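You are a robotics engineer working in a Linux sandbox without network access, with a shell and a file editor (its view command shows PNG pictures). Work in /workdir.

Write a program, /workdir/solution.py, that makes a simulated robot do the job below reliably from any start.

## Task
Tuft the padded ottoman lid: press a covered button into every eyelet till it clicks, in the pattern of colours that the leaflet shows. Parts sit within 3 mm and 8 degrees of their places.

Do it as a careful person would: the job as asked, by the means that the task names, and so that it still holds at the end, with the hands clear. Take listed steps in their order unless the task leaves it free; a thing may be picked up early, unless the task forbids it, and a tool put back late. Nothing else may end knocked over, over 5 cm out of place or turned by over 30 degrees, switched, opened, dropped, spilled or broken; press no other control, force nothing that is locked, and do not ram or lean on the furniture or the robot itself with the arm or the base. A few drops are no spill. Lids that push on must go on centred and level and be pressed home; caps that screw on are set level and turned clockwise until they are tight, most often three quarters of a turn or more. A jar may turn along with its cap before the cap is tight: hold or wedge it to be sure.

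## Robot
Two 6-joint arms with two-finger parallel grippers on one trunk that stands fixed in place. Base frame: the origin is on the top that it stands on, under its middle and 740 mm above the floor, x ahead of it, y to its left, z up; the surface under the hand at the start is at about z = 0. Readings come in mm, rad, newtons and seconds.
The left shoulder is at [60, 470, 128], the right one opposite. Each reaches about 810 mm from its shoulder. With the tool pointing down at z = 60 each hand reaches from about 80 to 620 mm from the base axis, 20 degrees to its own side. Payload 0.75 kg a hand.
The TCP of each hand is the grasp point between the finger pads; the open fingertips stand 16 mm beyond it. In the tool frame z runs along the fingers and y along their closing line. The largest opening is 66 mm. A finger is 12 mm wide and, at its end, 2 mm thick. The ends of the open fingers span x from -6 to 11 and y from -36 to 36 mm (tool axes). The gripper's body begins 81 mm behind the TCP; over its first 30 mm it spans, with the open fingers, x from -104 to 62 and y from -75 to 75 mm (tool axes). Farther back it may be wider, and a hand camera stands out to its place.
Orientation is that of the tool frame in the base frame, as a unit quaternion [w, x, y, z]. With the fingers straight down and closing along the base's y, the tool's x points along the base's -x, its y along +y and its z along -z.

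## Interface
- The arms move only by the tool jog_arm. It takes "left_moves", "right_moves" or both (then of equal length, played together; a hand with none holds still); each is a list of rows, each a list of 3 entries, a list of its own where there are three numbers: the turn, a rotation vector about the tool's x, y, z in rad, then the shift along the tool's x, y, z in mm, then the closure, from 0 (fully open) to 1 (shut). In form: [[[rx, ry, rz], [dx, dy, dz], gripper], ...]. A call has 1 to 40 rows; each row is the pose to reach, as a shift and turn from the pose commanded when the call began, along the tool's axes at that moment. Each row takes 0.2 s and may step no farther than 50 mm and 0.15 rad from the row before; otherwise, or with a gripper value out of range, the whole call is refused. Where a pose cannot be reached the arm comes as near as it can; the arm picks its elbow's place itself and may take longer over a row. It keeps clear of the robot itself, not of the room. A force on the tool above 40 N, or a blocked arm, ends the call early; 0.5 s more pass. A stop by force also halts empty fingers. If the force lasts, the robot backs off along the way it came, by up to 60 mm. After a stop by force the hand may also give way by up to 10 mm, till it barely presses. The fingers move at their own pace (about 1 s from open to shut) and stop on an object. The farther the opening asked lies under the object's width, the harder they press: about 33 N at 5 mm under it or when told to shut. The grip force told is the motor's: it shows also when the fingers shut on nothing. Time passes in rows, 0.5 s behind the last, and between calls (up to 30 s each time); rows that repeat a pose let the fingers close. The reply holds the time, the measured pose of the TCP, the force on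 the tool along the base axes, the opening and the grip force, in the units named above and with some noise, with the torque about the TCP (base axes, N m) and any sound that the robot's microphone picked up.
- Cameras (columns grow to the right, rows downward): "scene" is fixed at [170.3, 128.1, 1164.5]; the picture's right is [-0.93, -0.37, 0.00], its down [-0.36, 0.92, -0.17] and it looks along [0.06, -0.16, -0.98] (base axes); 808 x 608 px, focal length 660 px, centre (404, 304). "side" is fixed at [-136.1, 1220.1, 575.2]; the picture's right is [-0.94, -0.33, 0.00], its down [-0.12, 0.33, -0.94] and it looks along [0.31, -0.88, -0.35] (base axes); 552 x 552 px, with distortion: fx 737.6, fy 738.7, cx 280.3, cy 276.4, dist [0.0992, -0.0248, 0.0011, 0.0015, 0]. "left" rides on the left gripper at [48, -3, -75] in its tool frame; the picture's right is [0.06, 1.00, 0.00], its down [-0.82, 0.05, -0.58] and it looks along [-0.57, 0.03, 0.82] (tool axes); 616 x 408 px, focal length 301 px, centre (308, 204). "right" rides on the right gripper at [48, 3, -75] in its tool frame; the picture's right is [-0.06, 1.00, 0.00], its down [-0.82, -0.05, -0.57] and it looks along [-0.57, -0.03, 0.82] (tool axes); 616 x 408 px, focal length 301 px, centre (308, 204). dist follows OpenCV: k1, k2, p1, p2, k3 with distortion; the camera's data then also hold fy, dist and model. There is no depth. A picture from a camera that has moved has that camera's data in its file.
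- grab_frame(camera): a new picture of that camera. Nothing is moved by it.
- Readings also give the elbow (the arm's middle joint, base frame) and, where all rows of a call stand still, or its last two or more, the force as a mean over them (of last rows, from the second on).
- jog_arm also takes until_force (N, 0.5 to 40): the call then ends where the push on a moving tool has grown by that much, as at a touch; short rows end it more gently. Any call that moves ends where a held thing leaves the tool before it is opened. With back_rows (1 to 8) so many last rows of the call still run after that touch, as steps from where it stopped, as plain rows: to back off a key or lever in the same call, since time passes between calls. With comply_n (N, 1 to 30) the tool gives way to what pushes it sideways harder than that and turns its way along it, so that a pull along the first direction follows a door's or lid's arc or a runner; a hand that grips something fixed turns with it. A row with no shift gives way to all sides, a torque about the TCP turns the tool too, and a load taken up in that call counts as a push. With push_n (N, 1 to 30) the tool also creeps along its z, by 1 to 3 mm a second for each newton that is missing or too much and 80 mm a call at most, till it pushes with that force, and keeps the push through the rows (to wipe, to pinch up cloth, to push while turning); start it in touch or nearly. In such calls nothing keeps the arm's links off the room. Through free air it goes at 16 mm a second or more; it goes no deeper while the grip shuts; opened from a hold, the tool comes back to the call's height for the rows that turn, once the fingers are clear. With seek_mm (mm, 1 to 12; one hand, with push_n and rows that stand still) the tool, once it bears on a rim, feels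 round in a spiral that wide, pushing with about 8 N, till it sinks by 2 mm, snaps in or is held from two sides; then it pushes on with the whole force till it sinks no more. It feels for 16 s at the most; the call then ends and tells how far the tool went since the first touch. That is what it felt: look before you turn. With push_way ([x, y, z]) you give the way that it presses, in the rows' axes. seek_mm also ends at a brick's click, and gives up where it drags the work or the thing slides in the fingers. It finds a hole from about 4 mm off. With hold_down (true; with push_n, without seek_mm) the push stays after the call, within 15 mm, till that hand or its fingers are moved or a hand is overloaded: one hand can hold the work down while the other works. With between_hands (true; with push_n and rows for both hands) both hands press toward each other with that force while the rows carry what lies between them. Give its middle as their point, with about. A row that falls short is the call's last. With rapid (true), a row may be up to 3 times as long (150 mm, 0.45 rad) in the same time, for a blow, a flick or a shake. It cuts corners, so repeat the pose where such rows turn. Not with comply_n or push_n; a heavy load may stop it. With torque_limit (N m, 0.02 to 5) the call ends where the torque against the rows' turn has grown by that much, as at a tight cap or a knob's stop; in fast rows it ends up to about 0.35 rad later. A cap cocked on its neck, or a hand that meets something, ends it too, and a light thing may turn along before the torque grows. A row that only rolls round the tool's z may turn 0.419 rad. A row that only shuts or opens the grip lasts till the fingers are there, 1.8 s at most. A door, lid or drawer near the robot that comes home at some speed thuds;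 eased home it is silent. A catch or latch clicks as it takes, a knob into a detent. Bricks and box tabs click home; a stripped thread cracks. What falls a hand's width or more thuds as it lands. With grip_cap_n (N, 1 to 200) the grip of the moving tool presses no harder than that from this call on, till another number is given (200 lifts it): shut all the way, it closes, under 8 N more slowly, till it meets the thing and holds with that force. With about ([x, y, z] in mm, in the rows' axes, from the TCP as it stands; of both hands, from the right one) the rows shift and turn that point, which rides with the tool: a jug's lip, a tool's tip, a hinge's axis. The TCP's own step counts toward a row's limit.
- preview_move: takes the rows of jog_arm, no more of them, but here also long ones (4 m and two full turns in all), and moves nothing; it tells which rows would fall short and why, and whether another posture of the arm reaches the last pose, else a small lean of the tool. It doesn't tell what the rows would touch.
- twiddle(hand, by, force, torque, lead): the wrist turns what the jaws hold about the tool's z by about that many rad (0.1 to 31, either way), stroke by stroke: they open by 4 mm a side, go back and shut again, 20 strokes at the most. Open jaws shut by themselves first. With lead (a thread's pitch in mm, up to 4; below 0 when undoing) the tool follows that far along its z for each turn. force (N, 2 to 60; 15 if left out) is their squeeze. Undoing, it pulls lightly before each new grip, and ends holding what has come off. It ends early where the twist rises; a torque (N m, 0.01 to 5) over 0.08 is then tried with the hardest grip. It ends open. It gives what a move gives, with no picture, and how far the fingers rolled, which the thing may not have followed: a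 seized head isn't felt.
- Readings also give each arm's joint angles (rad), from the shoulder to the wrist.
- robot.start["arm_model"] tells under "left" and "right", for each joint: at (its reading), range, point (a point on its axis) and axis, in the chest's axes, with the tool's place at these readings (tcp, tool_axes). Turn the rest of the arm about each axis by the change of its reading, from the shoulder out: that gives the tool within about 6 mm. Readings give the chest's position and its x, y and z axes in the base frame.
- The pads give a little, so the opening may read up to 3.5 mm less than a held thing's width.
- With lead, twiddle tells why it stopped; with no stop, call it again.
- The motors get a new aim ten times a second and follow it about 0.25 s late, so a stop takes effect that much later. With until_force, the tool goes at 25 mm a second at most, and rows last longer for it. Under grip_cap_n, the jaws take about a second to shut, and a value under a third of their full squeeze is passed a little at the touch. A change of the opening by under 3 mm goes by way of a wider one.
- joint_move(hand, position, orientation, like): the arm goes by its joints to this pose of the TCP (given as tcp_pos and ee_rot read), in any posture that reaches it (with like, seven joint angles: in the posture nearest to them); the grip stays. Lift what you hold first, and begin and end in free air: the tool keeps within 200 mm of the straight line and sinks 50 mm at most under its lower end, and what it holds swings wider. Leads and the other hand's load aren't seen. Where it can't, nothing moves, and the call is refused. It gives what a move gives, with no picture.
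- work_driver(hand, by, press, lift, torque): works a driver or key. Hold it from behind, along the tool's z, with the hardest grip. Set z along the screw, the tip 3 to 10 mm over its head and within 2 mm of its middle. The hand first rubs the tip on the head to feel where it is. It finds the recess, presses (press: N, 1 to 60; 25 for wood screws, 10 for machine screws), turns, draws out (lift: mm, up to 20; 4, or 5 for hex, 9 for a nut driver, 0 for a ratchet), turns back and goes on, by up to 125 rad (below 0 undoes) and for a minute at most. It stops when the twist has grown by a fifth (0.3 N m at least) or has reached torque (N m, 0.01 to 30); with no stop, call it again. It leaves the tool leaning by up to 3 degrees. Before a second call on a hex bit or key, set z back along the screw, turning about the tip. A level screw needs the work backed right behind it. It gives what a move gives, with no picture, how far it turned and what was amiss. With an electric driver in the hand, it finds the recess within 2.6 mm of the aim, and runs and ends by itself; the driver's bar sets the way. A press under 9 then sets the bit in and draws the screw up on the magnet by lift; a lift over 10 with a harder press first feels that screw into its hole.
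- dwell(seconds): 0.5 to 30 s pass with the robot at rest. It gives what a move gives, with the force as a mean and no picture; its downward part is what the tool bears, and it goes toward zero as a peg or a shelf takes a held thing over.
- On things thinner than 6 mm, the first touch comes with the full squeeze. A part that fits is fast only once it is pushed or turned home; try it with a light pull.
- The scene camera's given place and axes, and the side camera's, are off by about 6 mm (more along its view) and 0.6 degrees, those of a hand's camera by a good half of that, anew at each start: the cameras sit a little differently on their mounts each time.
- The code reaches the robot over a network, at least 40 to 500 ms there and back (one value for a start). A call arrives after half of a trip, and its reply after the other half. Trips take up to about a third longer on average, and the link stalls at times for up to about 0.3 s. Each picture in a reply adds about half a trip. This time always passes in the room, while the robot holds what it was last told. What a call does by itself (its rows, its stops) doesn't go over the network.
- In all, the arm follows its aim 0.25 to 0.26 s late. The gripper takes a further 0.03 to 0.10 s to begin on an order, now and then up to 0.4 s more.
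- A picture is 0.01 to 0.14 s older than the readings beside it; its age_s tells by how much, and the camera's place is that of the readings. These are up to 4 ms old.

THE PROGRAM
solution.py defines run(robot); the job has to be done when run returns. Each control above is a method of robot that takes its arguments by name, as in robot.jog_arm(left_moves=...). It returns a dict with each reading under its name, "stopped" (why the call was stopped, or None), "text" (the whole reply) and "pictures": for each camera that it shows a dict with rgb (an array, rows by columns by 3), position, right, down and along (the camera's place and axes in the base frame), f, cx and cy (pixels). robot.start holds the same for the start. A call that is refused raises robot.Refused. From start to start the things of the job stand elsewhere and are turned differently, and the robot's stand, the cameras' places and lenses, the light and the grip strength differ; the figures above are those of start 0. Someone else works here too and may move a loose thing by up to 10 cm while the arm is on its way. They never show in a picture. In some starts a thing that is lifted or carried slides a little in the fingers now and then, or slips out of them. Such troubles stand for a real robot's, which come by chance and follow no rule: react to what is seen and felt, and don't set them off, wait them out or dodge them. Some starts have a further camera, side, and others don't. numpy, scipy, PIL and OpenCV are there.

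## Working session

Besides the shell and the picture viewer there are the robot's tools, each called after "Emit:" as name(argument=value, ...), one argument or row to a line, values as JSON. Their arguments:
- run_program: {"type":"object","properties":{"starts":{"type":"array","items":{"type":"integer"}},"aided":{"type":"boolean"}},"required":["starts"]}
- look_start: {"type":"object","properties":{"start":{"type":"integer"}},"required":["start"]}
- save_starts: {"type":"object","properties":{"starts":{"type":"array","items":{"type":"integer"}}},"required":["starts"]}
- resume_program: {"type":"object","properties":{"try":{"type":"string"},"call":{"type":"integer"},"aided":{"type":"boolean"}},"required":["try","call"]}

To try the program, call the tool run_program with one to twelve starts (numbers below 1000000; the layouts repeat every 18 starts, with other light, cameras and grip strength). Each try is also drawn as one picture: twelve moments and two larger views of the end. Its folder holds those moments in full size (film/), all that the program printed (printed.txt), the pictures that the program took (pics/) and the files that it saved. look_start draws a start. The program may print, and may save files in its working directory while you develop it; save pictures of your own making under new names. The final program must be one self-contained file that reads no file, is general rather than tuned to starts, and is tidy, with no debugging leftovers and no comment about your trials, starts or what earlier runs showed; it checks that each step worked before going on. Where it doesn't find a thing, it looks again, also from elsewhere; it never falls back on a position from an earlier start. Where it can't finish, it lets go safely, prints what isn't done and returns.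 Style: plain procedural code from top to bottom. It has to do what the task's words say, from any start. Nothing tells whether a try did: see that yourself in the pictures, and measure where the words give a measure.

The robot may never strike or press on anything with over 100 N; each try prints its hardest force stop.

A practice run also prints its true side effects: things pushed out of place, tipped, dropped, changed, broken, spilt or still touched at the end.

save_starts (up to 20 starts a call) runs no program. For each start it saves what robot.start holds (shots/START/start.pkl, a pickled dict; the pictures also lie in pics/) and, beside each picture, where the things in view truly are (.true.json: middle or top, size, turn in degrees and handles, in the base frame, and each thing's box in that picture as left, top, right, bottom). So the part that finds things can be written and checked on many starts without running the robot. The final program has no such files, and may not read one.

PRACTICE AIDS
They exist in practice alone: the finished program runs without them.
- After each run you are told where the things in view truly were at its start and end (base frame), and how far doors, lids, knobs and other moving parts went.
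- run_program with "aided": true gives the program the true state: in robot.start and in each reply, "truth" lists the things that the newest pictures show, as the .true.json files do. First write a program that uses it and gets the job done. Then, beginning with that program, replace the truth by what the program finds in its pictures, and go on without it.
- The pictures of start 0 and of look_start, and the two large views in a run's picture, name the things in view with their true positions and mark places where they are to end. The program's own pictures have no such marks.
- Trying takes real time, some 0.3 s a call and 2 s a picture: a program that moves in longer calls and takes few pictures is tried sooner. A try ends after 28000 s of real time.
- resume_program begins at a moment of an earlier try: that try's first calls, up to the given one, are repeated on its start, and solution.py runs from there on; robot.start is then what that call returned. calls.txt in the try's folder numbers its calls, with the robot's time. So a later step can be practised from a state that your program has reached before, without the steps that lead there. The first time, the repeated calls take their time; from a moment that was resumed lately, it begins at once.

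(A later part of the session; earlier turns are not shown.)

```bash
cd /workdir && cat dev/p7_job.py
```

```text
# ---------------------------------------------------------------- handling a button

def in_world(arm, hold):
    tcp, axes, _ = true_pose(arm, arm.q)
    return tcp + axes @ hold.centre, axes @ hold.axis


def still_held(arm):
    """Whether something keeps the shut fingers apart; if not, the button is written off."""
    if arm.gap < 1.5:
        arm.held = None
    return arm.held is not None


def ground_under(job, point):
    """The height of the table, block or lid below a point."""
    tops = [(job.lid, PADDING_SIZE, EYELET_Z + 2)] + [(p, BLOCK_SIZE, BLOCK_SIZE[2]) for p in job.blocks]
    return max(top * (room_at(point * [1, 1, 0], ([box(pose, size)], [])) < -2) for pose, size, top in tops)


def inspect(job, arm, button):
    """Looks at a button from above to learn its pose; tells whether it is there."""
    tries = times_near(job.empty_places + job.hard_places, button)
    aslant = tilted(25 * DEG, bearing(arm, button.centre) + 0.9 * tries)
    for distance, sight in ((175, -UP), (200, aslant))[::-1 if tries % 2 else 1]:
        options = viewpoints(job, arm, button.centre, distance)
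        view = view_from(job, arm, options, angle(options.sight, sight) / (8 * DEG)
                         + np.abs(options.heading) / (60 * DEG))
        found = view and fit_button(view, button.colour, lying_poses(job.scene[0], button.centre), 14, 6.0)
        lying = found and angle(found.axis, -UP) > 30 * DEG
        if found and not (lying and found.stemless) and not is_seated(job, found):
            button.centre, button.axis = found.centre, found.axis
            height = ground_under(job, found.centre) + resting_height(found.axis)
            if lying and found.centre[2] < height + 5:
                button.centre = at_height(view, project(view, found.centre), height)
            return True
    return False


def pick(job, button, grasp):
    """Takes the button and lifts it; tells whether it is in the hand."""
    arm, q, grip = grasp.arm, grasp.q, grasp.grip
    closing = true_pose(arm, q)[1][:, 1]
    way = unit(UP - closing * closing[2])
    if not travel(job, arm, shifted(arm, q, APPROACH * way), 46.0):
        return False
    view = hand_picture(job, arm)
    found = fit_button(view, button.colour, [(button.centre, button.axis, 0)], 9, 3.0)
    if found is None:
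        return False
    height = np.clip(found.centre[2], button.centre[2] - 4, button.centre[2] + 4)
    q = shifted(arm, q, at_height(view, project(view, found.centre), height) - button.centre)
    arm.asked_gap = grip.gap
    sense = line_up(job, arm, shifted(arm, q, 20 * way), q, 1.0)
    if sense is not None and descend(job, arm, q, 4.0, 12, sense) < 3.5:
        set_gap(job, arm, 0.0)
        if abs(arm.gap - grip.width) < 5:
            arm.held = SimpleNamespace(colour=button.colour, in_view=grip.width == RIM, **vars(grasp.hold))
            if grip.width == EDGE:  # the pads square the head up
                arm.held.axis = unit(arm.held.axis * [0, 1, 0])
            job.loose = [b for b in job.loose if b is not button]
        else:
            set_gap(job, arm, grip.gap)
    rise(job, arm, APPROACH, way)
    if still_held(arm) and arm.held.in_view:
        measure_hold(arm, hand_picture(job, arm))
    return still_held(arm)


def measure_hold(arm, view):
    """Updates the hold from a picture of the hand; tells whether the button was found in it."""
    tcp, axes, _ = true_pose(arm, view.q)
    centre = tcp + axes @ arm.held.centre
    swung = [(centre, axes @ rot_y(change) @ arm.held.axis, 0.5 * min(abs(change), 0.6))
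             for change in np.arange(-60, 61, 5) * DEG]
    cocked = [(centre, axis, 0) for tilt in np.arange(0, 181, 15) * DEG for axis in all_round(tilt)]
    found = (fit_button(view, arm.held.colour, swung, 8, 1.5)
             or fit_button(view, arm.held.colour, cocked, 10, 3.0))
    if found:
        arm.held.centre, arm.held.axis = (found.centre - tcp) @ axes, found.axis @ axes
    return found is not None


def upright_at(arm, tip):
    """The posture nearest to the present one that stands the held button with its tip there."""
    axes = true_pose(arm, arm.q)[1]
    axes = Rotation.align_vectors(-UP, axes @ arm.held.axis)[0].as_matrix() @ axes
    return joints_for(arm, tip + STEM_TIP * UP - axes @ arm.held.centre, axes)


def find_mouth(job, view, eyelet):
    """Where the hand's picture shows a free eyelet, judged by all the rings in it; or None."""
    which, pixels, _ = match_rings(view, find_rings(view), job.lid, 24)
    debug(which=which, pixels=pixels, eyelet=eyelet)
    if eyelet not in which:
        return None
    eyelets = placed(EYELETS, job.lid)
    true = resected(view, eyelets[which], pixels, (5, 5, 2), 0.005)
    return view.place + rays(view, pixels[which == eyelet][0]) * length(eyelets[eyelet] - true.place)


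def lookout(arm, q, mouth, margin):
    """A posture above `q` from which the camera sees the eyelet clear of the held button."""
    tcp, axes, _ = true_pose(arm, shifted(arm, q, HOVER * UP))
    eye = tcp + axes @ mount(arm, arm.errors)[0]
    ahead = unit((mouth - eye) * [1, 1, 0])
    points = surface(tcp + axes @ arm.held.centre, axes @ arm.held.axis, np.vstack([HEAD, STEM]))
    shadow = eye + (points - eye) * (mouth - eye)[2] / (points - eye)[:, 2:]
    hidden = EYELET_RADIUS + margin - ((shadow - mouth) @ ahead).min()
    return shifted(arm, q, HOVER * UP + max(hidden, 0) * ahead)


def hover(job, arm, goal):
    """Carries the button to above the best eyelet; gives (eyelet, its mouth) or None."""
    dislike = np.outer(goal.extra, np.ones(len(ROLLS)))
    for attempt in range(5):
        options = [over_eyelet(job, arm, arm.held, k) for k in goal.eyelets]
        costs = dislike + [cost + 0.3 * length(q - arm.q) for q, cost in options]
        k, roll = np.unravel_index(costs.argmin(), costs.shape)
        if not np.isfinite(costs[k, roll]):
            return None
        eyelet, q = goal.eyelets[k], options[k][0][roll]
        margin = 9 + 6 * (attempt % 2)
        arrived = travel(job, arm, lookout(arm, q, placed(EYELETS[eyelet], job.lid), margin))
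        if not still_held(arm):
            return None
        view = hand_picture(job, arm)
        if arrived and measure_hold(arm, view):
            if angle(in_world(arm, arm.held)[1], -UP) > 10 * DEG:
                continue
            mouth = find_mouth(job, view, eyelet)
            if mouth is not None:
                return eyelet, mouth
        dislike[k] += 3.0 * (ROLLS[:, 0] @ ROLLS[roll, 0] > 0.9)
        if attempt == 2:
            look_round(job)
    return None


def insert(job, arm, goal):
    """Sets the held button's stem into an eyelet and lets go; gives (eyelet, mouth) or None.

    A touch drives the soft hand away from its camera, so the stem is aimed a little short.
    """
    for short in (0.3, 1.8, -1.0, 3.0):
        target = hover(job, arm, goal)
        if target is None:
            return None
        tcp, axes, _ = true_pose(arm, arm.q)
        ahead = unit((target[1] - tcp - axes @ CAMERA_PLACE[arm.name]) * [1, 1, 0])
        q = upright_at(arm, target[1] - short * ahead)
        sense = line_up(job, arm, shifted(arm, q, 6 * UP), q, 0.5)
        if sense is None:
            return None
        left = descend(job, arm, shifted(arm, q, -INSERTED * UP), 2.5, 12, sense)
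        if 3.5 < left < 6.5:
            left = descend(job, arm, shifted(arm, q, -(INSERTED + 6) * UP), 2.5, 12, sense) - 6
        if still_held(arm) and left < 3.5:
            let_go(job, arm, 28.0)
            return target
        rise(job, arm, HOVER + INSERTED - left)
        if not still_held(arm):
            return None
    return None


def let_go(job, arm, height):
    set_gap(job, arm, 40.0)
    arm.held = None
    rise(job, arm, height)


def press(job, arm, mouth, colour):
    """Presses the button that stands in an eyelet with the shut fingers; tells whether it clicked."""
    centre = mouth + (UNDERSIDE + PROUD) * UP
    found = fit_button(hand_picture(job, arm), colour, [(centre, -UP, 0)], 7, 3.0)
    if found is None or length((found.centre - mouth)[:2]) > 7:
        return job.clicked
    set_gap(job, arm, 0.0)
    axes = true_pose(arm, arm.q)[1]
    lowest = np.array([2 - 6 * np.clip(axes[2, 0] / 0.1, -1, 1), 0.0, 15.5])
    q = joints_for(arm, centre - HEAD[-1, 0] * UP - axes @ lowest, axes)
    sense = line_up(job, arm, shifted(arm, q, 9 * UP), q, 2.0)
    for depth, force in ((9, 16), (15, 20), (21, 20)):
        if not job.clicked and sense is not None:
            descend(job, arm, shifted(arm, q, -depth * UP), 2.5, force, sense)
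    rise(job, arm, APPROACH)
    return job.clicked


def press_again(job, button, eyelet):
    """Goes to a button that already stands in its eyelet and presses it."""
    options = [(arm, *over_eyelet(job, arm, slanted_hold(20 * DEG), eyelet)) for arm in job.arms]
    arm, q, cost = min(options, key=lambda option: option[2].min())
    if not np.isfinite(cost.min()) or not travel(job, arm, shifted(arm, q[cost.argmin()], 20 * UP), 40.0):
        return False
    return press(job, arm, placed(EYELETS[eyelet], job.lid), button.colour)


def put_down(job, arm):
    """Lowers the held button until it touches, lets go and lifts the hand clear."""
    if still_held(arm):
        if arm.held.in_view:
            measure_hold(arm, hand_picture(job, arm))
        centre, axis = in_world(arm, arm.held)
        descend(job, arm, shifted(arm, arm.q, (resting_height(axis) - centre[2] - 5) * UP), 3.0, 12)
    let_go(job, arm, APPROACH)


def lay_down(job, arm, goal, came_from):
    """Lays the held button on the table, the better to be taken again."""
    for q in (plan_lay_down(job, arm, goal), came_from):
        if q is not None and still_held(arm) and travel(job, arm, shifted(arm, q, 30 * UP)):
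            break
    put_down(job, arm)


def work_on(job, button):
    """One turn with a button: it is pressed into an eyelet, or laid down for a better grasp."""
    job.clicked, goal = False, plan_goal(job, button)
    grasp = plan_grasp(job, button, goal, job.arms, GRIPS[:2])
    arm = grasp.arm if grasp else min(job.arms, key=lambda a: length(button.centre - a.shoulder))
    if not inspect(job, arm, button):
        job.empty_places.append(button.centre)
        return
    job.hard_places.append(button.centre)
    for eyelet in goal.eyelets:
        if length((button.centre - placed(EYELETS[eyelet], job.lid))[:2]) < 7 and button.axis[2] < -0.95:
            job.loose = [b for b in job.loose if b is not button]
            job.seated[eyelet] = press_again(job, button, eyelet)
            return
    grasp = next(filter(None, (plan_grasp(job, button, goal, job.arms, GRIPS, least)
                               for least in (1.0, -3.0, -8.0))), None)
    debug(button=vars(button).copy(), grasp=grasp, goal=goal)
    if grasp is None:
        return
    job.tried_grasps.append((grasp.arm.name, button.centre, grasp.q))
    if not pick(job, button, grasp):
        return
    target = insert(job, grasp.arm, goal) if grasp.direct else None
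    if target:
        job.seated[target[0]] = press(job, grasp.arm, target[1], button.colour)
    elif grasp.arm.held:
        lay_down(job, grasp.arm, goal, grasp.q)


# ---------------------------------------------------------------- the job

# Places on an arm's own side of the table that its camera looks at for a missing button.
SEARCH_PLACES = [(360, 110), (170, 90), (170, 300), (360, 340), (540, 290), (270, 520), (470, 500)]


def look_round(job):
    """Parks both hands and surveys the table, more than once if need be."""
    for _ in range(3):
        for arm in job.arms:
            park(job, arm)
        view = survey(job)
        if view:
            return view
    return None


def next_button(job, colour):
    """The button of this colour with the fewest setbacks and neighbours, or None."""
    def rank(button):
        crowding = sum(length(button.centre - other.centre) < 45 for other in job.loose)
        return times_near(job.hard_places, button) // 2, crowding, -button.score

    return min((b for b in job.loose if b.colour == colour), key=rank, default=None)


def search(job, colour):
    """Looks over the table with the hands for a button that the scene camera misses."""
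    for arm, (x, y) in itertools.product(job.arms, SEARCH_PLACES):
        place = np.array([x, -arm.sign * y, MAP_Z])
        options = viewpoints(job, arm, place, 290, 12 * DEG)
        view = view_from(job, arm, options, angle(options.sight, -UP) / (10 * DEG))
        if view is None:
            continue
        logs, covered = top_map(view)
        near = covered & (length(map_points(MAP_Z) - place) < 170)
        for button in likeliest(job, find_buttons(job, view, logs - view.tint, near)):
            if button.colour == colour and button.score > 0.35:
                job.loose.append(button)
                return button
    return None


def tuft(job, colour):
    """Fills the free eyelets of one colour, as far as a fair number of turns allows."""
    for _ in range(3 * len(free_eyelets(job, colour)) + 3):
        if not free_eyelets(job, colour) or look_round(job) is None:
            return
        button = next_button(job, colour) or search(job, colour)
        if button is None:
            return
        work_on(job, button)


def eyelets_amiss(job, view):
    """The eyelets where no click was heard or the scene picture shows no head of the right colour."""
    logs = np.log(blur(view.rgb, 1.2) + 4)
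    circle = np.c_[WAYS, np.zeros(len(WAYS))]
    verdicts = []
    for x, y in itertools.product(range(-16, 17, 4), repeat=2):  # the lid may have slid a little
        eyelets = placed(EYELETS, job.lid)[:, None] + [x, y, 10]
        heads, cloth = (np.median(colours_at(logs, project(view, eyelets + radius * circle)), 1)
                        for radius in (8.5, 24.0))
        seen = [colour_of(colour) if colour[1] > 0.18 or length(colour - colour[1]) > 0.3 else None
                for colour in heads - cloth]
        verdicts.append([k for k in range(len(EYELETS)) if seen[k] != job.pattern[k] or not job.seated[k]])
    return min(verdicts, key=len)


def do_job(job):
    """Gives what is not done, or None."""
    view = look_round(job)
    if view is None:
        return "the lid and its leaflet were not found"
    if not calibrate(job):
        return "the hands' cameras did not find the eyelets"
    true_scene_camera(job, view)
    look_round(job)
    job.pattern = read_pattern(job)
    if job.pattern is None:
        return "the leaflet could not be read"
    debug(job=job)

    # The leaflet goes colour by colour, from the fewest buttons to the most.
    for colour in 2 * sorted(sorted(set(job.pattern)), key=job.pattern.count):
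        tuft(job, colour)

    view = look_round(job)
    if view is None:
        return "the lid could not be checked"
    amiss = [f"{job.pattern[k]} at eyelet {k + 1}" for k in eyelets_amiss(job, view)]
    return "no button is pressed home for " + ", ".join(amiss) if amiss else None


def run(robot):
    job = SimpleNamespace(
        robot=robot, arms=[new_arm("left"), new_arm("right")], scene=None, lid=None, pattern=None,
        loose=[], seated=np.zeros(len(EYELETS), bool), clicked=False,
        empty_places=[], hard_places=[], tried_grasps=[])
    take_readings(job, robot.start)
    for arm in job.arms:
        guess_aim(arm)
    try:
        trouble = do_job(job)
    except robot.Refused as refusal:
        trouble = f"a move was refused ({refusal}) with {np.sum(~job.seated)} eyelets still empty"
        for arm in job.arms:
            with contextlib.suppress(robot.Refused):
                if arm.held:
                    put_down(job, arm)
                park(job, arm)
    print(f"Not done: {trouble}." if trouble else "Done: every button has clicked into its eyelet.")
```

```bash
cd /workdir && cat dev/p1_base.py
```

```text
"""Tufts the ottoman lid: a covered button goes into every eyelet, as the leaflet shows.

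Lengths are in mm and angles in rad. A button's pose is the middle of its head's rim and
its axis, which points from the head to the tip of the stem.
"""
import contextlib
import itertools
from types import SimpleNamespace

import cv2
import numpy as np
from scipy.ndimage import map_coordinates
from scipy.optimize import least_squares, linear_sum_assignment
from scipy.spatial.transform import Rotation

DEG = np.pi / 180
UP = np.array([0.0, 0.0, 1.0])

# The robot.
SHOULDER = np.array([60.0, 470.0, 128.0])
UPPER_ARM, FOREARM, WRIST_TO_TCP, ARM_KINK = 305.9, 300.0, 199.75, 0.1958
JOINT_MIN = np.array([-2.9, -1.7, 0.55, -2.0, 0.35, -2.95])
JOINT_MAX = np.array([2.9, 1.18, 2.98, 2.0, 2.14, 2.95])
BACK_OFF = np.array([0.006, 0.012, 0.012, 0.01, 0.012, 0.01])
FULL_GAP = 66.0
FINGER_CORNERS = np.array([(8.3, side * FULL_GAP / 2, 15.0) for side in (-1, 1)])
CAMERA_PLACE = {"left": [48.0, -3.0, -75.0], "right": [48.0, 3.0, -75.0]}
CAMERA_TURN = {"left": [-28.08, -26.45, 83.6], "right": [-26.85, -28.5, 90.22]}
# Upright cylinders (x, y, radius, top) round the trunk and the feet of the arms.
ROBOT_POSTS = [(0, 0, 58, 62), (-5, 0, 40, 2000)] + [
    (60, y, radius, top) for y in (-470, 470) for radius, top in ((105, 15), (72, 205))]
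# The robot keeps points (x, y, z) of the hand, on both sides, some way (radius) from an upright
# line (top) in the arm's foot.
FOOT_GUARD = np.array([(x, side * y, z, radius, top) for side in (-1, 1)
                       for x, y, z, radius, top in ((0, 31, -24, 146, 47), (-9, 23, -92, 213, -25))])
WALL_X = 688.0
# The scene camera may not show what stands far out at the sides, so the hands stay high there.
OUT_OF_SIGHT = [((430, y, 0), (520, 400, 200)) for y in (-790, 790)]

# The parts.
LID_SIZE, BOARD_SIZE, PADDING_SIZE = (234.0, 424.0, 50.0), (234.0, 424.0, 20.0), (212.0, 402.0, 50.0)
EYELET_Z, EYELET_RADIUS = 40.0, 9.0
EYELETS = np.array([(x, y, EYELET_Z) for x in (-60, 0, 60)
                    for y in ((-120, -40, 40, 120) if x else (-160, -80, 0, 80, 160))])
CLOTH = np.array([(x, y, LID_SIZE[2]) for x in (-60, 0, 60)
                  for y in ((-160, -80, 0, 80, 160) if x else (-120, -40, 40, 120))])
BLOCK_SIZE = (215.0, 100.0, 22.0)
LEAFLET_WIDTH, LEAFLET_DEPTH, LEAFLET_HEIGHT, LEAFLET_LEAN = 420.0, 193.0, 265.0, 28 * DEG
HEAD_RADIUS, STEM_RADIUS, UNDERSIDE, STEM_TIP = 13.0, 3.0, 5.7, 21.7
PROUD = 2.0  # how high a button stands over its eyelet before the click


# ---------------------------------------------------------------- geometry

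def length(v):
    return np.linalg.norm(v, axis=-1)


def unit(v):
    return v / np.maximum(length(v), 1e-9)[..., None]


def angle(a, b):
    return np.arccos(np.clip(np.sum(unit(a) * unit(b), -1), -1, 1))


def turn(vector):
    return Rotation.from_rotvec(vector).as_matrix()


def rot_y(a):
    c, s, o = np.cos(a), np.sin(a), np.zeros(np.shape(a))
    return np.stack([c, o, s, o, o + 1, o, -s, o, c], -1).reshape(o.shape + (3, 3))


def rot_z(a):
    c, s, o = np.cos(a), np.sin(a), np.zeros(np.shape(a))
    return np.stack([c, -s, o, s, c, o, o, o, o + 1], -1).reshape(o.shape + (3, 3))


def grid(*values):
    """Every combination of the values, as one flat array for each."""
    return [g.ravel() for g in np.meshgrid(*values, indexing="ij")]


def frame(axis):
    """Axes whose third is the given one and whose second is level."""
    level = unit(np.cross(UP, axis) + [0, 1e-6, 0])
    return np.stack([np.cross(level, axis), level, axis], -1)


def tilted(tilt, yaw):
    """The direction that lies by `tilt` from straight down toward the yaw."""
    return np.stack([np.sin(tilt) * np.cos(yaw), np.sin(tilt) * np.sin(yaw), -np.cos(tilt) + 0 * yaw], -1)


def tool_axes(heading, lean):
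    """The tool pointing down, then leaning so that the fingers point toward the heading."""
    return rot_z(heading) @ rot_y(np.pi - lean)


def placed(points, pose):
    """Points of a thing that stands on the table at pose (x, y, yaw)."""
    return points @ rot_z(pose[2]).T + [pose[0], pose[1], 0.0]


# ---------------------------------------------------------------- the arms' kinematics

def new_arm(name):
    sign = -1.0 if name == "left" else 1.0
    return SimpleNamespace(
        name=name, sign=sign, shoulder=SHOULDER * [1, -sign, 1], q=None, aim=None, parked=False,
        trim=np.zeros(6), gap=FULL_GAP, asked_gap=FULL_GAP, held=None, errors=np.zeros(21),
        tint=np.zeros(3), eye_axes=turn(np.array(CAMERA_TURN[name]) * DEG))


def forward(arm, q):
    """TCP, tool axes and elbow as the motors would tell them at joint angles q."""
    swing = rot_z(arm.sign * q[..., 0])
    elbow = arm.shoulder + UPPER_ARM * (swing @ rot_y(q[..., 1] + ARM_KINK))[..., 2]
    fore = swing @ rot_y(q[..., 1] + q[..., 2])
    axes = fore @ rot_z(arm.sign * q[..., 3]) @ rot_y(q[..., 4]) @ rot_z(arm.sign * q[..., 5])
    return elbow + FOREARM * fore[..., 2] + WRIST_TO_TCP * axes[..., 2], axes, elbow


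def inverse(arm, tcp, axes):
    """Joint angles for a pose, elbow up; the arm lies straight where it is out of reach."""
    wrist = tcp - WRIST_TO_TCP * axes[..., 2] - arm.shoulder
    swing = np.arctan2(wrist[..., 1], wrist[..., 0])
    bend = np.arccos(np.clip((length(wrist) ** 2 - UPPER_ARM ** 2 - FOREARM ** 2)
                             / (2 * UPPER_ARM * FOREARM), -1, 1))
    upper = (np.arctan2(length(wrist[..., :2]), wrist[..., 2])
             - np.arctan2(FOREARM * np.sin(bend), UPPER_ARM + FOREARM * np.cos(bend)))
    rest = np.swapaxes(rot_z(swing) @ rot_y(upper + bend), -1, -2) @ axes
    return np.stack([arm.sign * swing, upper - ARM_KINK, bend + ARM_KINK,
                     arm.sign * np.arctan2(rest[..., 1, 2], rest[..., 0, 2]),
                     np.arccos(np.clip(rest[..., 2, 2], -1, 1)),
                     arm.sign * np.arctan2(rest[..., 2, 1], -rest[..., 2, 0])], -1)


def weight_lever(q):
    """How the hand's height changes with each joint, which is the load of its weight."""
    pitch = q[..., 1] + q[..., 2]
    cp, sp, c3, s3, c4, s4 = (f(a) for a in (pitch, q[..., 3], q[..., 4])
                              for f in (np.cos, np.sin))
    elbow = -FOREARM * sp - 70 * (sp * c4 + cp * c3 * s4)
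    shoulder = elbow - UPPER_ARM * np.sin(q[..., 1] + ARM_KINK)
    return np.stack([0 * cp, shoulder, elbow, 70 * sp * s3 * s4,
                     -70 * (cp * s4 + sp * c3 * c4), 0 * cp], -1) / 400


def joint_errors(errors, q):
    """The errors of an arm are 6 joint offsets, 6 sags, foot shift, camera turn and shift."""
    return errors[:6] + errors[6:12] * weight_lever(q)


def true_pose(arm, q, errors=None):
    """TCP, tool axes and elbow where they truly are when the motors tell q."""
    errors = arm.errors if errors is None else errors
    tcp, axes, elbow = forward(arm, q + joint_errors(errors, q))
    return tcp + errors[12:15], axes, elbow + errors[12:15]


def joints_for(arm, tcp, axes):
    """What the motors must tell for the tool truly to be at a pose."""
    q = inverse(arm, tcp - arm.errors[12:15], axes)
    return q - joint_errors(arm.errors, q - joint_errors(arm.errors, q))


def strain(q):
    """A cost that rises near the joints' limits and is infinite beyond them."""
    spare = np.minimum(q - JOINT_MIN, JOINT_MAX - q)
    cost = np.sum(np.clip(1 - spare / 0.3, 0, 1) ** 2, -1) + 0.3 * q[..., 3] ** 2
    return np.where(spare.min(-1) < 0, np.inf, cost + 0.05 * q[..., 5] ** 2)


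def bearing(arm, point):
    return np.arctan2(point[1] - arm.shoulder[1], point[0] - arm.shoulder[0])


# ---------------------------------------------------------------- keeping clear

def hand_spheres(gap):
    """The gripper as spheres (x, y, z, radius) in the tool frame, margins included."""
    spheres = []
    for z in (16, 9, 2, -6, -16, -28, -40, -55, -70):
        back = np.interp(z, (-70, -40, 6, 16), (-20, -24, -8, -6))
        front = np.interp(z, (-70, -40, 6, 16), (20, 30, 11, 6))
        thick = np.interp(z, (-70, -50, -30, -5, 16), (29, 29, 24, 12, 2))
        margin = np.interp(z, (-40, 16), (5, 0))
        outline = ((back, 0), (front, 0), (back, thick), (front, thick), (0, thick))
        spheres += [(x, side * (gap / 2 + y), z, margin) for side in (-1, 1) for x, y in outline]
    spheres += [(x * (1.6 if abs(y) < 30 else 1), y, z, 7)
                for x in (-22, 22) for y in range(-78, 79, 26) for z in (-72, -102)]
    spheres += [(53, 0, -83, 19), (-65, 0, -100, 25)]
    spheres += [(x, y, z, 7) for x, z in ((-100, -95), (-108, -138)) for y in (-22, 0, 22)]
    return np.array(spheres + [(0, 0, z, 42) for z in (-120, -160, -200)], float)


def wedge(pose, planes):
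    """A convex solid from its planes (normal, a point on it), standing at the pose."""
    normals = np.array([normal for normal, _ in planes], float) @ rot_z(pose[2]).T
    return normals, np.sum(normals * placed(np.array([p for _, p in planes], float), pose), 1)


def box(pose, size):
    sides = np.array([(1, 0, 0), (-1, 0, 0), (0, 1, 0), (0, -1, 0), (0, 0, 1)])
    return wedge(pose, [(n, n * size * [0.5, 0.5, 1]) for n in sides])


def obstacles(job, but=None):
    """The solids and upright cylinders that stand on the table, without the button `but`."""
    solids = [wedge((WALL_X, 0, 0), [((-1, 0, 0), (0, 0, 0))])]
    solids += [box(pose, size) for pose, size in OUT_OF_SIGHT]
    if job.lid is None:
        return solids, ROBOT_POSTS
    half = LEAFLET_WIDTH / 2
    solids += [box(job.lid, BOARD_SIZE), box(job.lid, PADDING_SIZE)]
    solids += [box(pose, BLOCK_SIZE) for pose in job.blocks]
    solids += [box(pose, size) for pose, size in job.clutter]
    solids.append(wedge(job.leaflet, [
        ((-np.cos(LEAFLET_LEAN), 0, np.sin(LEAFLET_LEAN)), (-4, 0, 0)),
        ((0, 1, 0), (0, half + 3, 0)), ((0, -1, 0), (0, -half - 3, 0)),
        ((1, 0, 0), (LEAFLET_DEPTH, 0, 0)), (UP, (0, 0, LEAFLET_HEIGHT + 5))]))
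    posts = ROBOT_POSTS + [(*b.centre[:2], HEAD_RADIUS + 2, b.centre[2] + 10)
                           for b in job.loose if b is not but]
    posts += [(*p[:2], HEAD_RADIUS, EYELET_Z + 14) for p in placed(EYELETS, job.lid)[job.seated]]
    return solids, posts


def room_at(points, things):
    """How far points are from the nearest obstacle; the table itself is not counted."""
    solids, posts = things
    x, y, z = np.moveaxis(points, -1, 0)
    room = np.full(x.shape, np.inf)
    for normals, offsets in solids:
        outside = np.tensordot(normals, points, (1, -1)).T - offsets
        room = np.minimum(room, outside.T.max(0))
    for px, py, radius, top in posts:
        room = np.minimum(room, np.maximum(np.hypot(x - px, y - py) - radius, z - top))
    return room


def arm_spheres(arm, q, gap, load=None):
    """Middles and radii of the spheres that cover hand, forearm and load."""
    spheres = hand_spheres(gap)
    if load is not None:
        spheres = np.vstack([spheres, (*load.centre, HEAD_RADIUS + 1),
                             (*(load.centre + STEM_TIP * load.axis), STEM_RADIUS)])
    tcp, axes, elbow = true_pose(arm, q)
    wrist = tcp - WRIST_TO_TCP * axes[..., 2]
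    forearm = np.stack([wrist + part * (elbow - wrist) for part in (0.2, 0.4, 0.6, 0.8)], -2)
    hand = tcp[..., None, :] + spheres[:, :3] @ np.swapaxes(axes, -1, -2)
    return np.concatenate([hand, forearm], -2), np.r_[spheres[:, 3], [45] * 4]


def room_at_foot(arm, q):
    tcp, axes, _ = forward(arm, q)
    points = tcp[..., None, :] + FOOT_GUARD[:, :3] @ np.swapaxes(axes, -1, -2)
    over = np.maximum(points[..., 2] - FOOT_GUARD[:, 4], 0)
    return (np.hypot(length(points[..., :2] - arm.shoulder[:2]), over) - FOOT_GUARD[:, 3]).min(-1)


def clearance(arm, q, things, gap, load=None):
    """For each posture, the least room that hand, forearm and load have round them."""
    points, radii = arm_spheres(arm, q, gap, load)
    room = (np.minimum(room_at(points, things), points[..., 2]) - radii).min(-1)
    return np.minimum(room, room_at_foot(arm, q))


def pose_cost(arm, q, things, gap, least, ample, load=None):
    """Strain and tightness of postures; infinite with less room than `least`."""
    cost = strain(q)
    fit = np.isfinite(cost)
    if fit.any():
        room = clearance(arm, q[fit], things, gap, load)
        tight = np.clip((ample - room) / (ample - least), 0, 1)
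        cost[fit] += np.where(room < least, np.inf, 3 * tight ** 2)
    return cost


# ---------------------------------------------------------------- moving

def read_pose(reply, arm):
    w, x, y, z = reply[arm.name + "_ee_rot"]
    return np.array(reply[arm.name + "_tcp_pos"], float), Rotation.from_quat([x, y, z, w]).as_matrix()


def take_readings(job, reply):
    for arm in job.arms:
        arm.q = inverse(arm, *read_pose(reply, arm))
        arm.gap = reply[arm.name + "_finger_gap"]
    job.clicked |= "snap" in reply["text"]


def rows_for(arm, path):
    """jog_arm's rows for a path of joint angles, from the pose last commanded."""
    tcp, axes, _ = forward(arm, np.array(path))
    turns = Rotation.from_matrix(arm.aim[1].T @ axes).as_rotvec()
    shifts = (tcp - arm.aim[0]) @ arm.aim[1]
    closure = float(np.clip(1 - arm.asked_gap / FULL_GAP, 0, 1))
    return [[t.tolist(), s.tolist(), closure] for t, s in zip(turns, shifts)]


def guess_aim(arm):
    """After a stop the pose last commanded is not known, so it is judged from the readings."""
    arm.trim = np.zeros(6)
    arm.aim = forward(arm, command(arm, arm.q, 0.0))[:2]


def play(job, arm, path, **guard):
    """Sends a path of joint angles in as few calls as can be; tells whether it ran to its end."""
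    while True:
        rows = rows_for(arm, path[:40])
        rows = list(itertools.takewhile(lambda row: length(row[0]) < 2.0, rows))
        reply = job.robot.jog_arm(**{arm.name + "_moves": rows}, **guard)
        take_readings(job, reply)
        arm.aim, path = forward(arm, path[len(rows) - 1])[:2], path[len(rows):]
        arm.parked = False
        if reply["stopped"] or "out of reach" in reply["text"]:
            guess_aim(arm)
            return False
        if not path:
            return True


def leg(arm, start, end, pace):
    """Joint angles from after `start` up to `end`, the TCP going `pace` mm a row at most."""
    tcp, axes, _ = forward(arm, np.linspace(start, end, 9))
    turns = Rotation.from_matrix(np.swapaxes(axes[:-1], 1, 2) @ axes[1:]).magnitude()
    rows = max(8 * length(np.diff(tcp, axis=0)).max() / pace, 8 * turns.max() / 0.115,
               np.abs(end - start).max() / 0.13, 1)
    return list(np.linspace(start, end, int(np.ceil(rows)) + 1)[1:])


def command(arm, q, way):
    """What to command for the soft joints to come to rest at q when they go this way."""
    lever = weight_lever(q)
    friction = np.array([0.002, 0.012 * abs(lever[1]), 0.006, 0.003, 0.004, 0.003])
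    sag = [0, 0.0145, 0.012, 0, 0.005, 0] * lever
    return q + sag + friction * np.clip(way / 0.004, -1, 1) + arm.trim


def move(job, arm, stops, pace=44.0, sense=None, **guard):
    """Takes the arm through the postures `stops`, first taking up the slack of each leg."""
    path = [inverse(arm, *arm.aim)]
    for last, q in zip([arm.q] + stops, stops):
        way = q - last if sense is None else sense
        path += leg(arm, path[-1], command(arm, last, way), 40.0)
        path += leg(arm, path[-1], command(arm, q, way), pace)
    return play(job, arm, path[1:], **guard)


def line_up(job, arm, start, goal, within):
    """Stops at `start` so that going on will miss `goal` by no more than so many mm.

    Friction holds a joint short of its command, so each one backs off and comes up in the
    sense in which it is to go on. Gives these senses, or None if the arm was stopped.
    """
    sense = np.where(goal >= start, 1.0, -1.0)
    for _ in range(2):
        back = command(arm, start - sense * BACK_OFF, -sense)
        path = leg(arm, inverse(arm, *arm.aim), back, 10.0)
        if not play(job, arm, path + list(np.linspace(back, command(arm, start, sense), 4))):
            return None
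        arm.trim = np.clip(arm.trim + start - arm.q, -0.025, 0.025)
        stuck = np.where((goal - arm.q) * sense < 0, arm.q, goal)
        debug(start=start, goal=goal, q=arm.q, sense=sense, trim=arm.trim, arm=arm.name)
        if length(forward(arm, stuck)[0] - forward(arm, goal)[0]) < within:
            break
    return sense


def shifted(arm, q, shift):
    tcp, axes, _ = true_pose(arm, q)
    return joints_for(arm, tcp + shift, axes)


def descend(job, arm, q, pace, force, sense=None):
    """Goes down to a posture until something pushes back; gives the height that is left."""
    for _ in range(2):
        top = true_pose(arm, arm.q)[0][2]
        arrived = move(job, arm, [q], pace, sense, until_force=force)
        height = true_pose(arm, arm.q)[0][2]
        if arrived or top - height > 3:
            break
    return height - true_pose(arm, q)[0][2]


def rise(job, arm, height, way=UP):
    return move(job, arm, [shifted(arm, arm.q, height * way)], 12.0)


def set_gap(job, arm, gap):
    arm.asked_gap = gap
    return play(job, arm, [inverse(arm, *arm.aim)])


def ways_out(arm, q):
    """The posture itself, and postures above it and drawn back toward the shoulder."""
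    tcp, axes, _ = true_pose(arm, q)
    up, back = grid((0, 45, 100, 190), (0, 70, 160))
    inward = unit((arm.shoulder - tcp) * [1, 1, 0])
    out = joints_for(arm, tcp + np.outer(up, UP) + np.outer(back, inward), axes[None].repeat(12, 0))
    return [q] + list(out[1:][np.isfinite(strain(out[1:]))])


def hubs(arm, roll):
    """Postures high over the open table, for a way round something."""
    swing = arm.sign * np.array([-30, 0, 25, 50, 70]) * DEG
    tcp = arm.shoulder + np.c_[320 * np.cos(swing), 320 * np.sin(swing), np.full(5, 170)]
    return list(inverse(arm, tcp, tool_axes(swing, 0.0)) + [0, 0, 0, 0, 0, roll])


def route(job, arm, goal):
    """The shortest list of postures that takes the arm to the goal clear of everything."""
    things, gap = obstacles(job), max(arm.gap, arm.asked_gap)
    ends = np.array([arm.q, goal])
    end_room = clearance(arm, ends, things, gap, arm.held)
    outs, ins = ways_out(arm, arm.q), ways_out(arm, goal)
    options = [[arm.q, a, b, goal] for a in outs for b in ins]
    options += [[arm.q, a, hub, b, goal]
                for hub in hubs(arm, ends[:, 5].mean()) for a in outs[::2] for b in ins[::2]]
    options.sort(key=lambda stops: length(np.diff(true_pose(arm, np.array(stops))[0], axis=0)).sum())
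    best, best_spare = None, -np.inf
    for stops in options:
        path = np.array([q for a, b in zip(stops, stops[1:]) for q in leg(arm, a, b, 22)])
        along = np.cumsum(length(np.diff(true_pose(arm, np.vstack([arm.q, path]))[0], axis=0)))
        wanted = np.minimum(end_room[0] + 0.2 * along, end_room[1] + 0.2 * (along[-1] - along))
        spare = (clearance(arm, path, things, gap, arm.held) - np.minimum(wanted - 5, 30)).min()
        if spare > best_spare:
            best, best_spare = stops, spare
        if spare >= 0:
            break
    return [b for a, b in zip(best, best[1:]) if a is not b] if best_spare > -12 else None


def follow_route(job, arm, goal):
    for _ in range(2):
        stops, arm.trim = route(job, arm, goal), np.zeros(6)
        if stops is None or not move(job, arm, stops):
            return False
        if length(forward(arm, arm.q)[0] - forward(arm, goal)[0]) < 12:
            arm.trim = np.clip(0.8 * (goal - arm.q), -0.012, 0.012)
            return True
        guess_aim(arm)
    return False


def park(job, arm):
    """Takes the arm out to its own side, high up, where it hides nothing.

    The last bit goes by the joints, after which the pose last commanded is known exactly.
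    """
    tcp = arm.shoulder + [110, -arm.sign * 225, 205]
    axes = tool_axes(bearing(arm, tcp), 0.0)
    if not arm.parked and any(follow_route(job, arm, inverse(arm, tcp, axes)) for _ in range(2)):
        x, y, z, w = Rotation.from_matrix(axes).as_quat().tolist()
        take_readings(job, job.robot.joint_move(hand=arm.name, position=tcp.tolist(),
                                                orientation=[w, x, y, z]))
        arm.aim, arm.parked = (tcp, axes), True
    return arm.parked


def travel(job, arm, goal, gap=None):
    """Takes the arm to a posture, with the other arm out of the way; tells whether it got there."""
    arm.asked_gap = arm.asked_gap if gap is None else gap
    return all(park(job, other) for other in job.arms if other is not arm) and follow_route(job, arm, goal)


# ---------------------------------------------------------------- cameras

def mount(arm, errors):
    """The hand camera's place and axes in the tool frame."""
    return CAMERA_PLACE[arm.name] + errors[18:21], turn(errors[15:18]) @ arm.eye_axes


def hand_camera(arm, view, errors=None):
    """The view with the place and axes that the camera truly had."""
    errors = arm.errors if errors is None else errors
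    tcp, axes, _ = true_pose(arm, view.q, errors)
    eye, eye_axes = mount(arm, errors)
    return SimpleNamespace(**{**vars(view), "place": tcp + axes @ eye, "axes": axes @ eye_axes})


def take_picture(job, name):
    reply = job.robot.grab_frame(camera=name)
    job.clicked |= "snap" in reply["text"]
    picture = reply["pictures"][name]
    left, _, right = np.linalg.svd(np.array([picture[k] for k in ("right", "down", "along")]).T)
    return SimpleNamespace(rgb=np.asarray(picture["rgb"], np.float32), f=picture["f"],
                           middle=np.array([picture["cx"], picture["cy"]]),
                           place=np.array(picture["position"], float), axes=left @ right)


def hand_picture(job, arm):
    view = take_picture(job, arm.name)
    view.q, view.tint = arm.q, arm.tint
    return hand_camera(arm, view)


def project(view, points):
    local = (points - view.place) @ view.axes
    return local[..., :2] / np.maximum(local[..., 2:], 1.0) * view.f + view.middle


def rays(view, pixels):
    flat = (pixels - view.middle) / view.f
    return unit(np.concatenate([flat, np.ones_like(flat[..., :1])], -1) @ view.axes.T)


def at_height(view, pixels, z):
    ray = rays(view, pixels)
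    return view.place + ray * (z - view.place[2]) / np.minimum(ray[..., 2:], -1e-3)


def resected(view, points, pixels, shifts, turns):
    """The view, moved by about `shifts` mm and `turns` rad to show the points at these pixels."""
    def moved(x):
        return SimpleNamespace(f=view.f, middle=view.middle, place=view.place + x[:3] * shifts,
                               axes=turn(x[3:] * turns) @ view.axes)

    return moved(least_squares(lambda x: np.r_[(project(moved(x), points) - pixels).ravel() / 0.3, x],
                               np.zeros(6), loss="soft_l1").x)


def viewpoints(job, arm, target, distance, above=20 * DEG):
    """Postures that show the target from a distance, that far above the picture's middle."""
    heading, lean = grid(np.arange(-165, 166, 15) * DEG, np.arange(-30, 56, 5) * DEG)
    axes = tool_axes(heading + bearing(arm, target), lean)
    eye, eye_axes = mount(arm, arm.errors)
    sight = eye_axes @ [0, -np.sin(above), np.cos(above)]
    q = joints_for(arm, target - axes @ (eye + distance * sight), axes)
    cost = pose_cost(arm, q, obstacles(job), FULL_GAP, 22, 45)
    return SimpleNamespace(q=q, cost=cost, heading=heading, lean=lean, sight=axes @ sight)


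def view_from(job, arm, options, dislike):
    """Goes to the best of the viewpoints and takes a picture; None if there is none."""
    cost = options.cost + dislike
    best = np.argmin(cost)
    if not np.isfinite(cost[best]) or not travel(job, arm, options.q[best], FULL_GAP):
        return None
    return hand_picture(job, arm)
```

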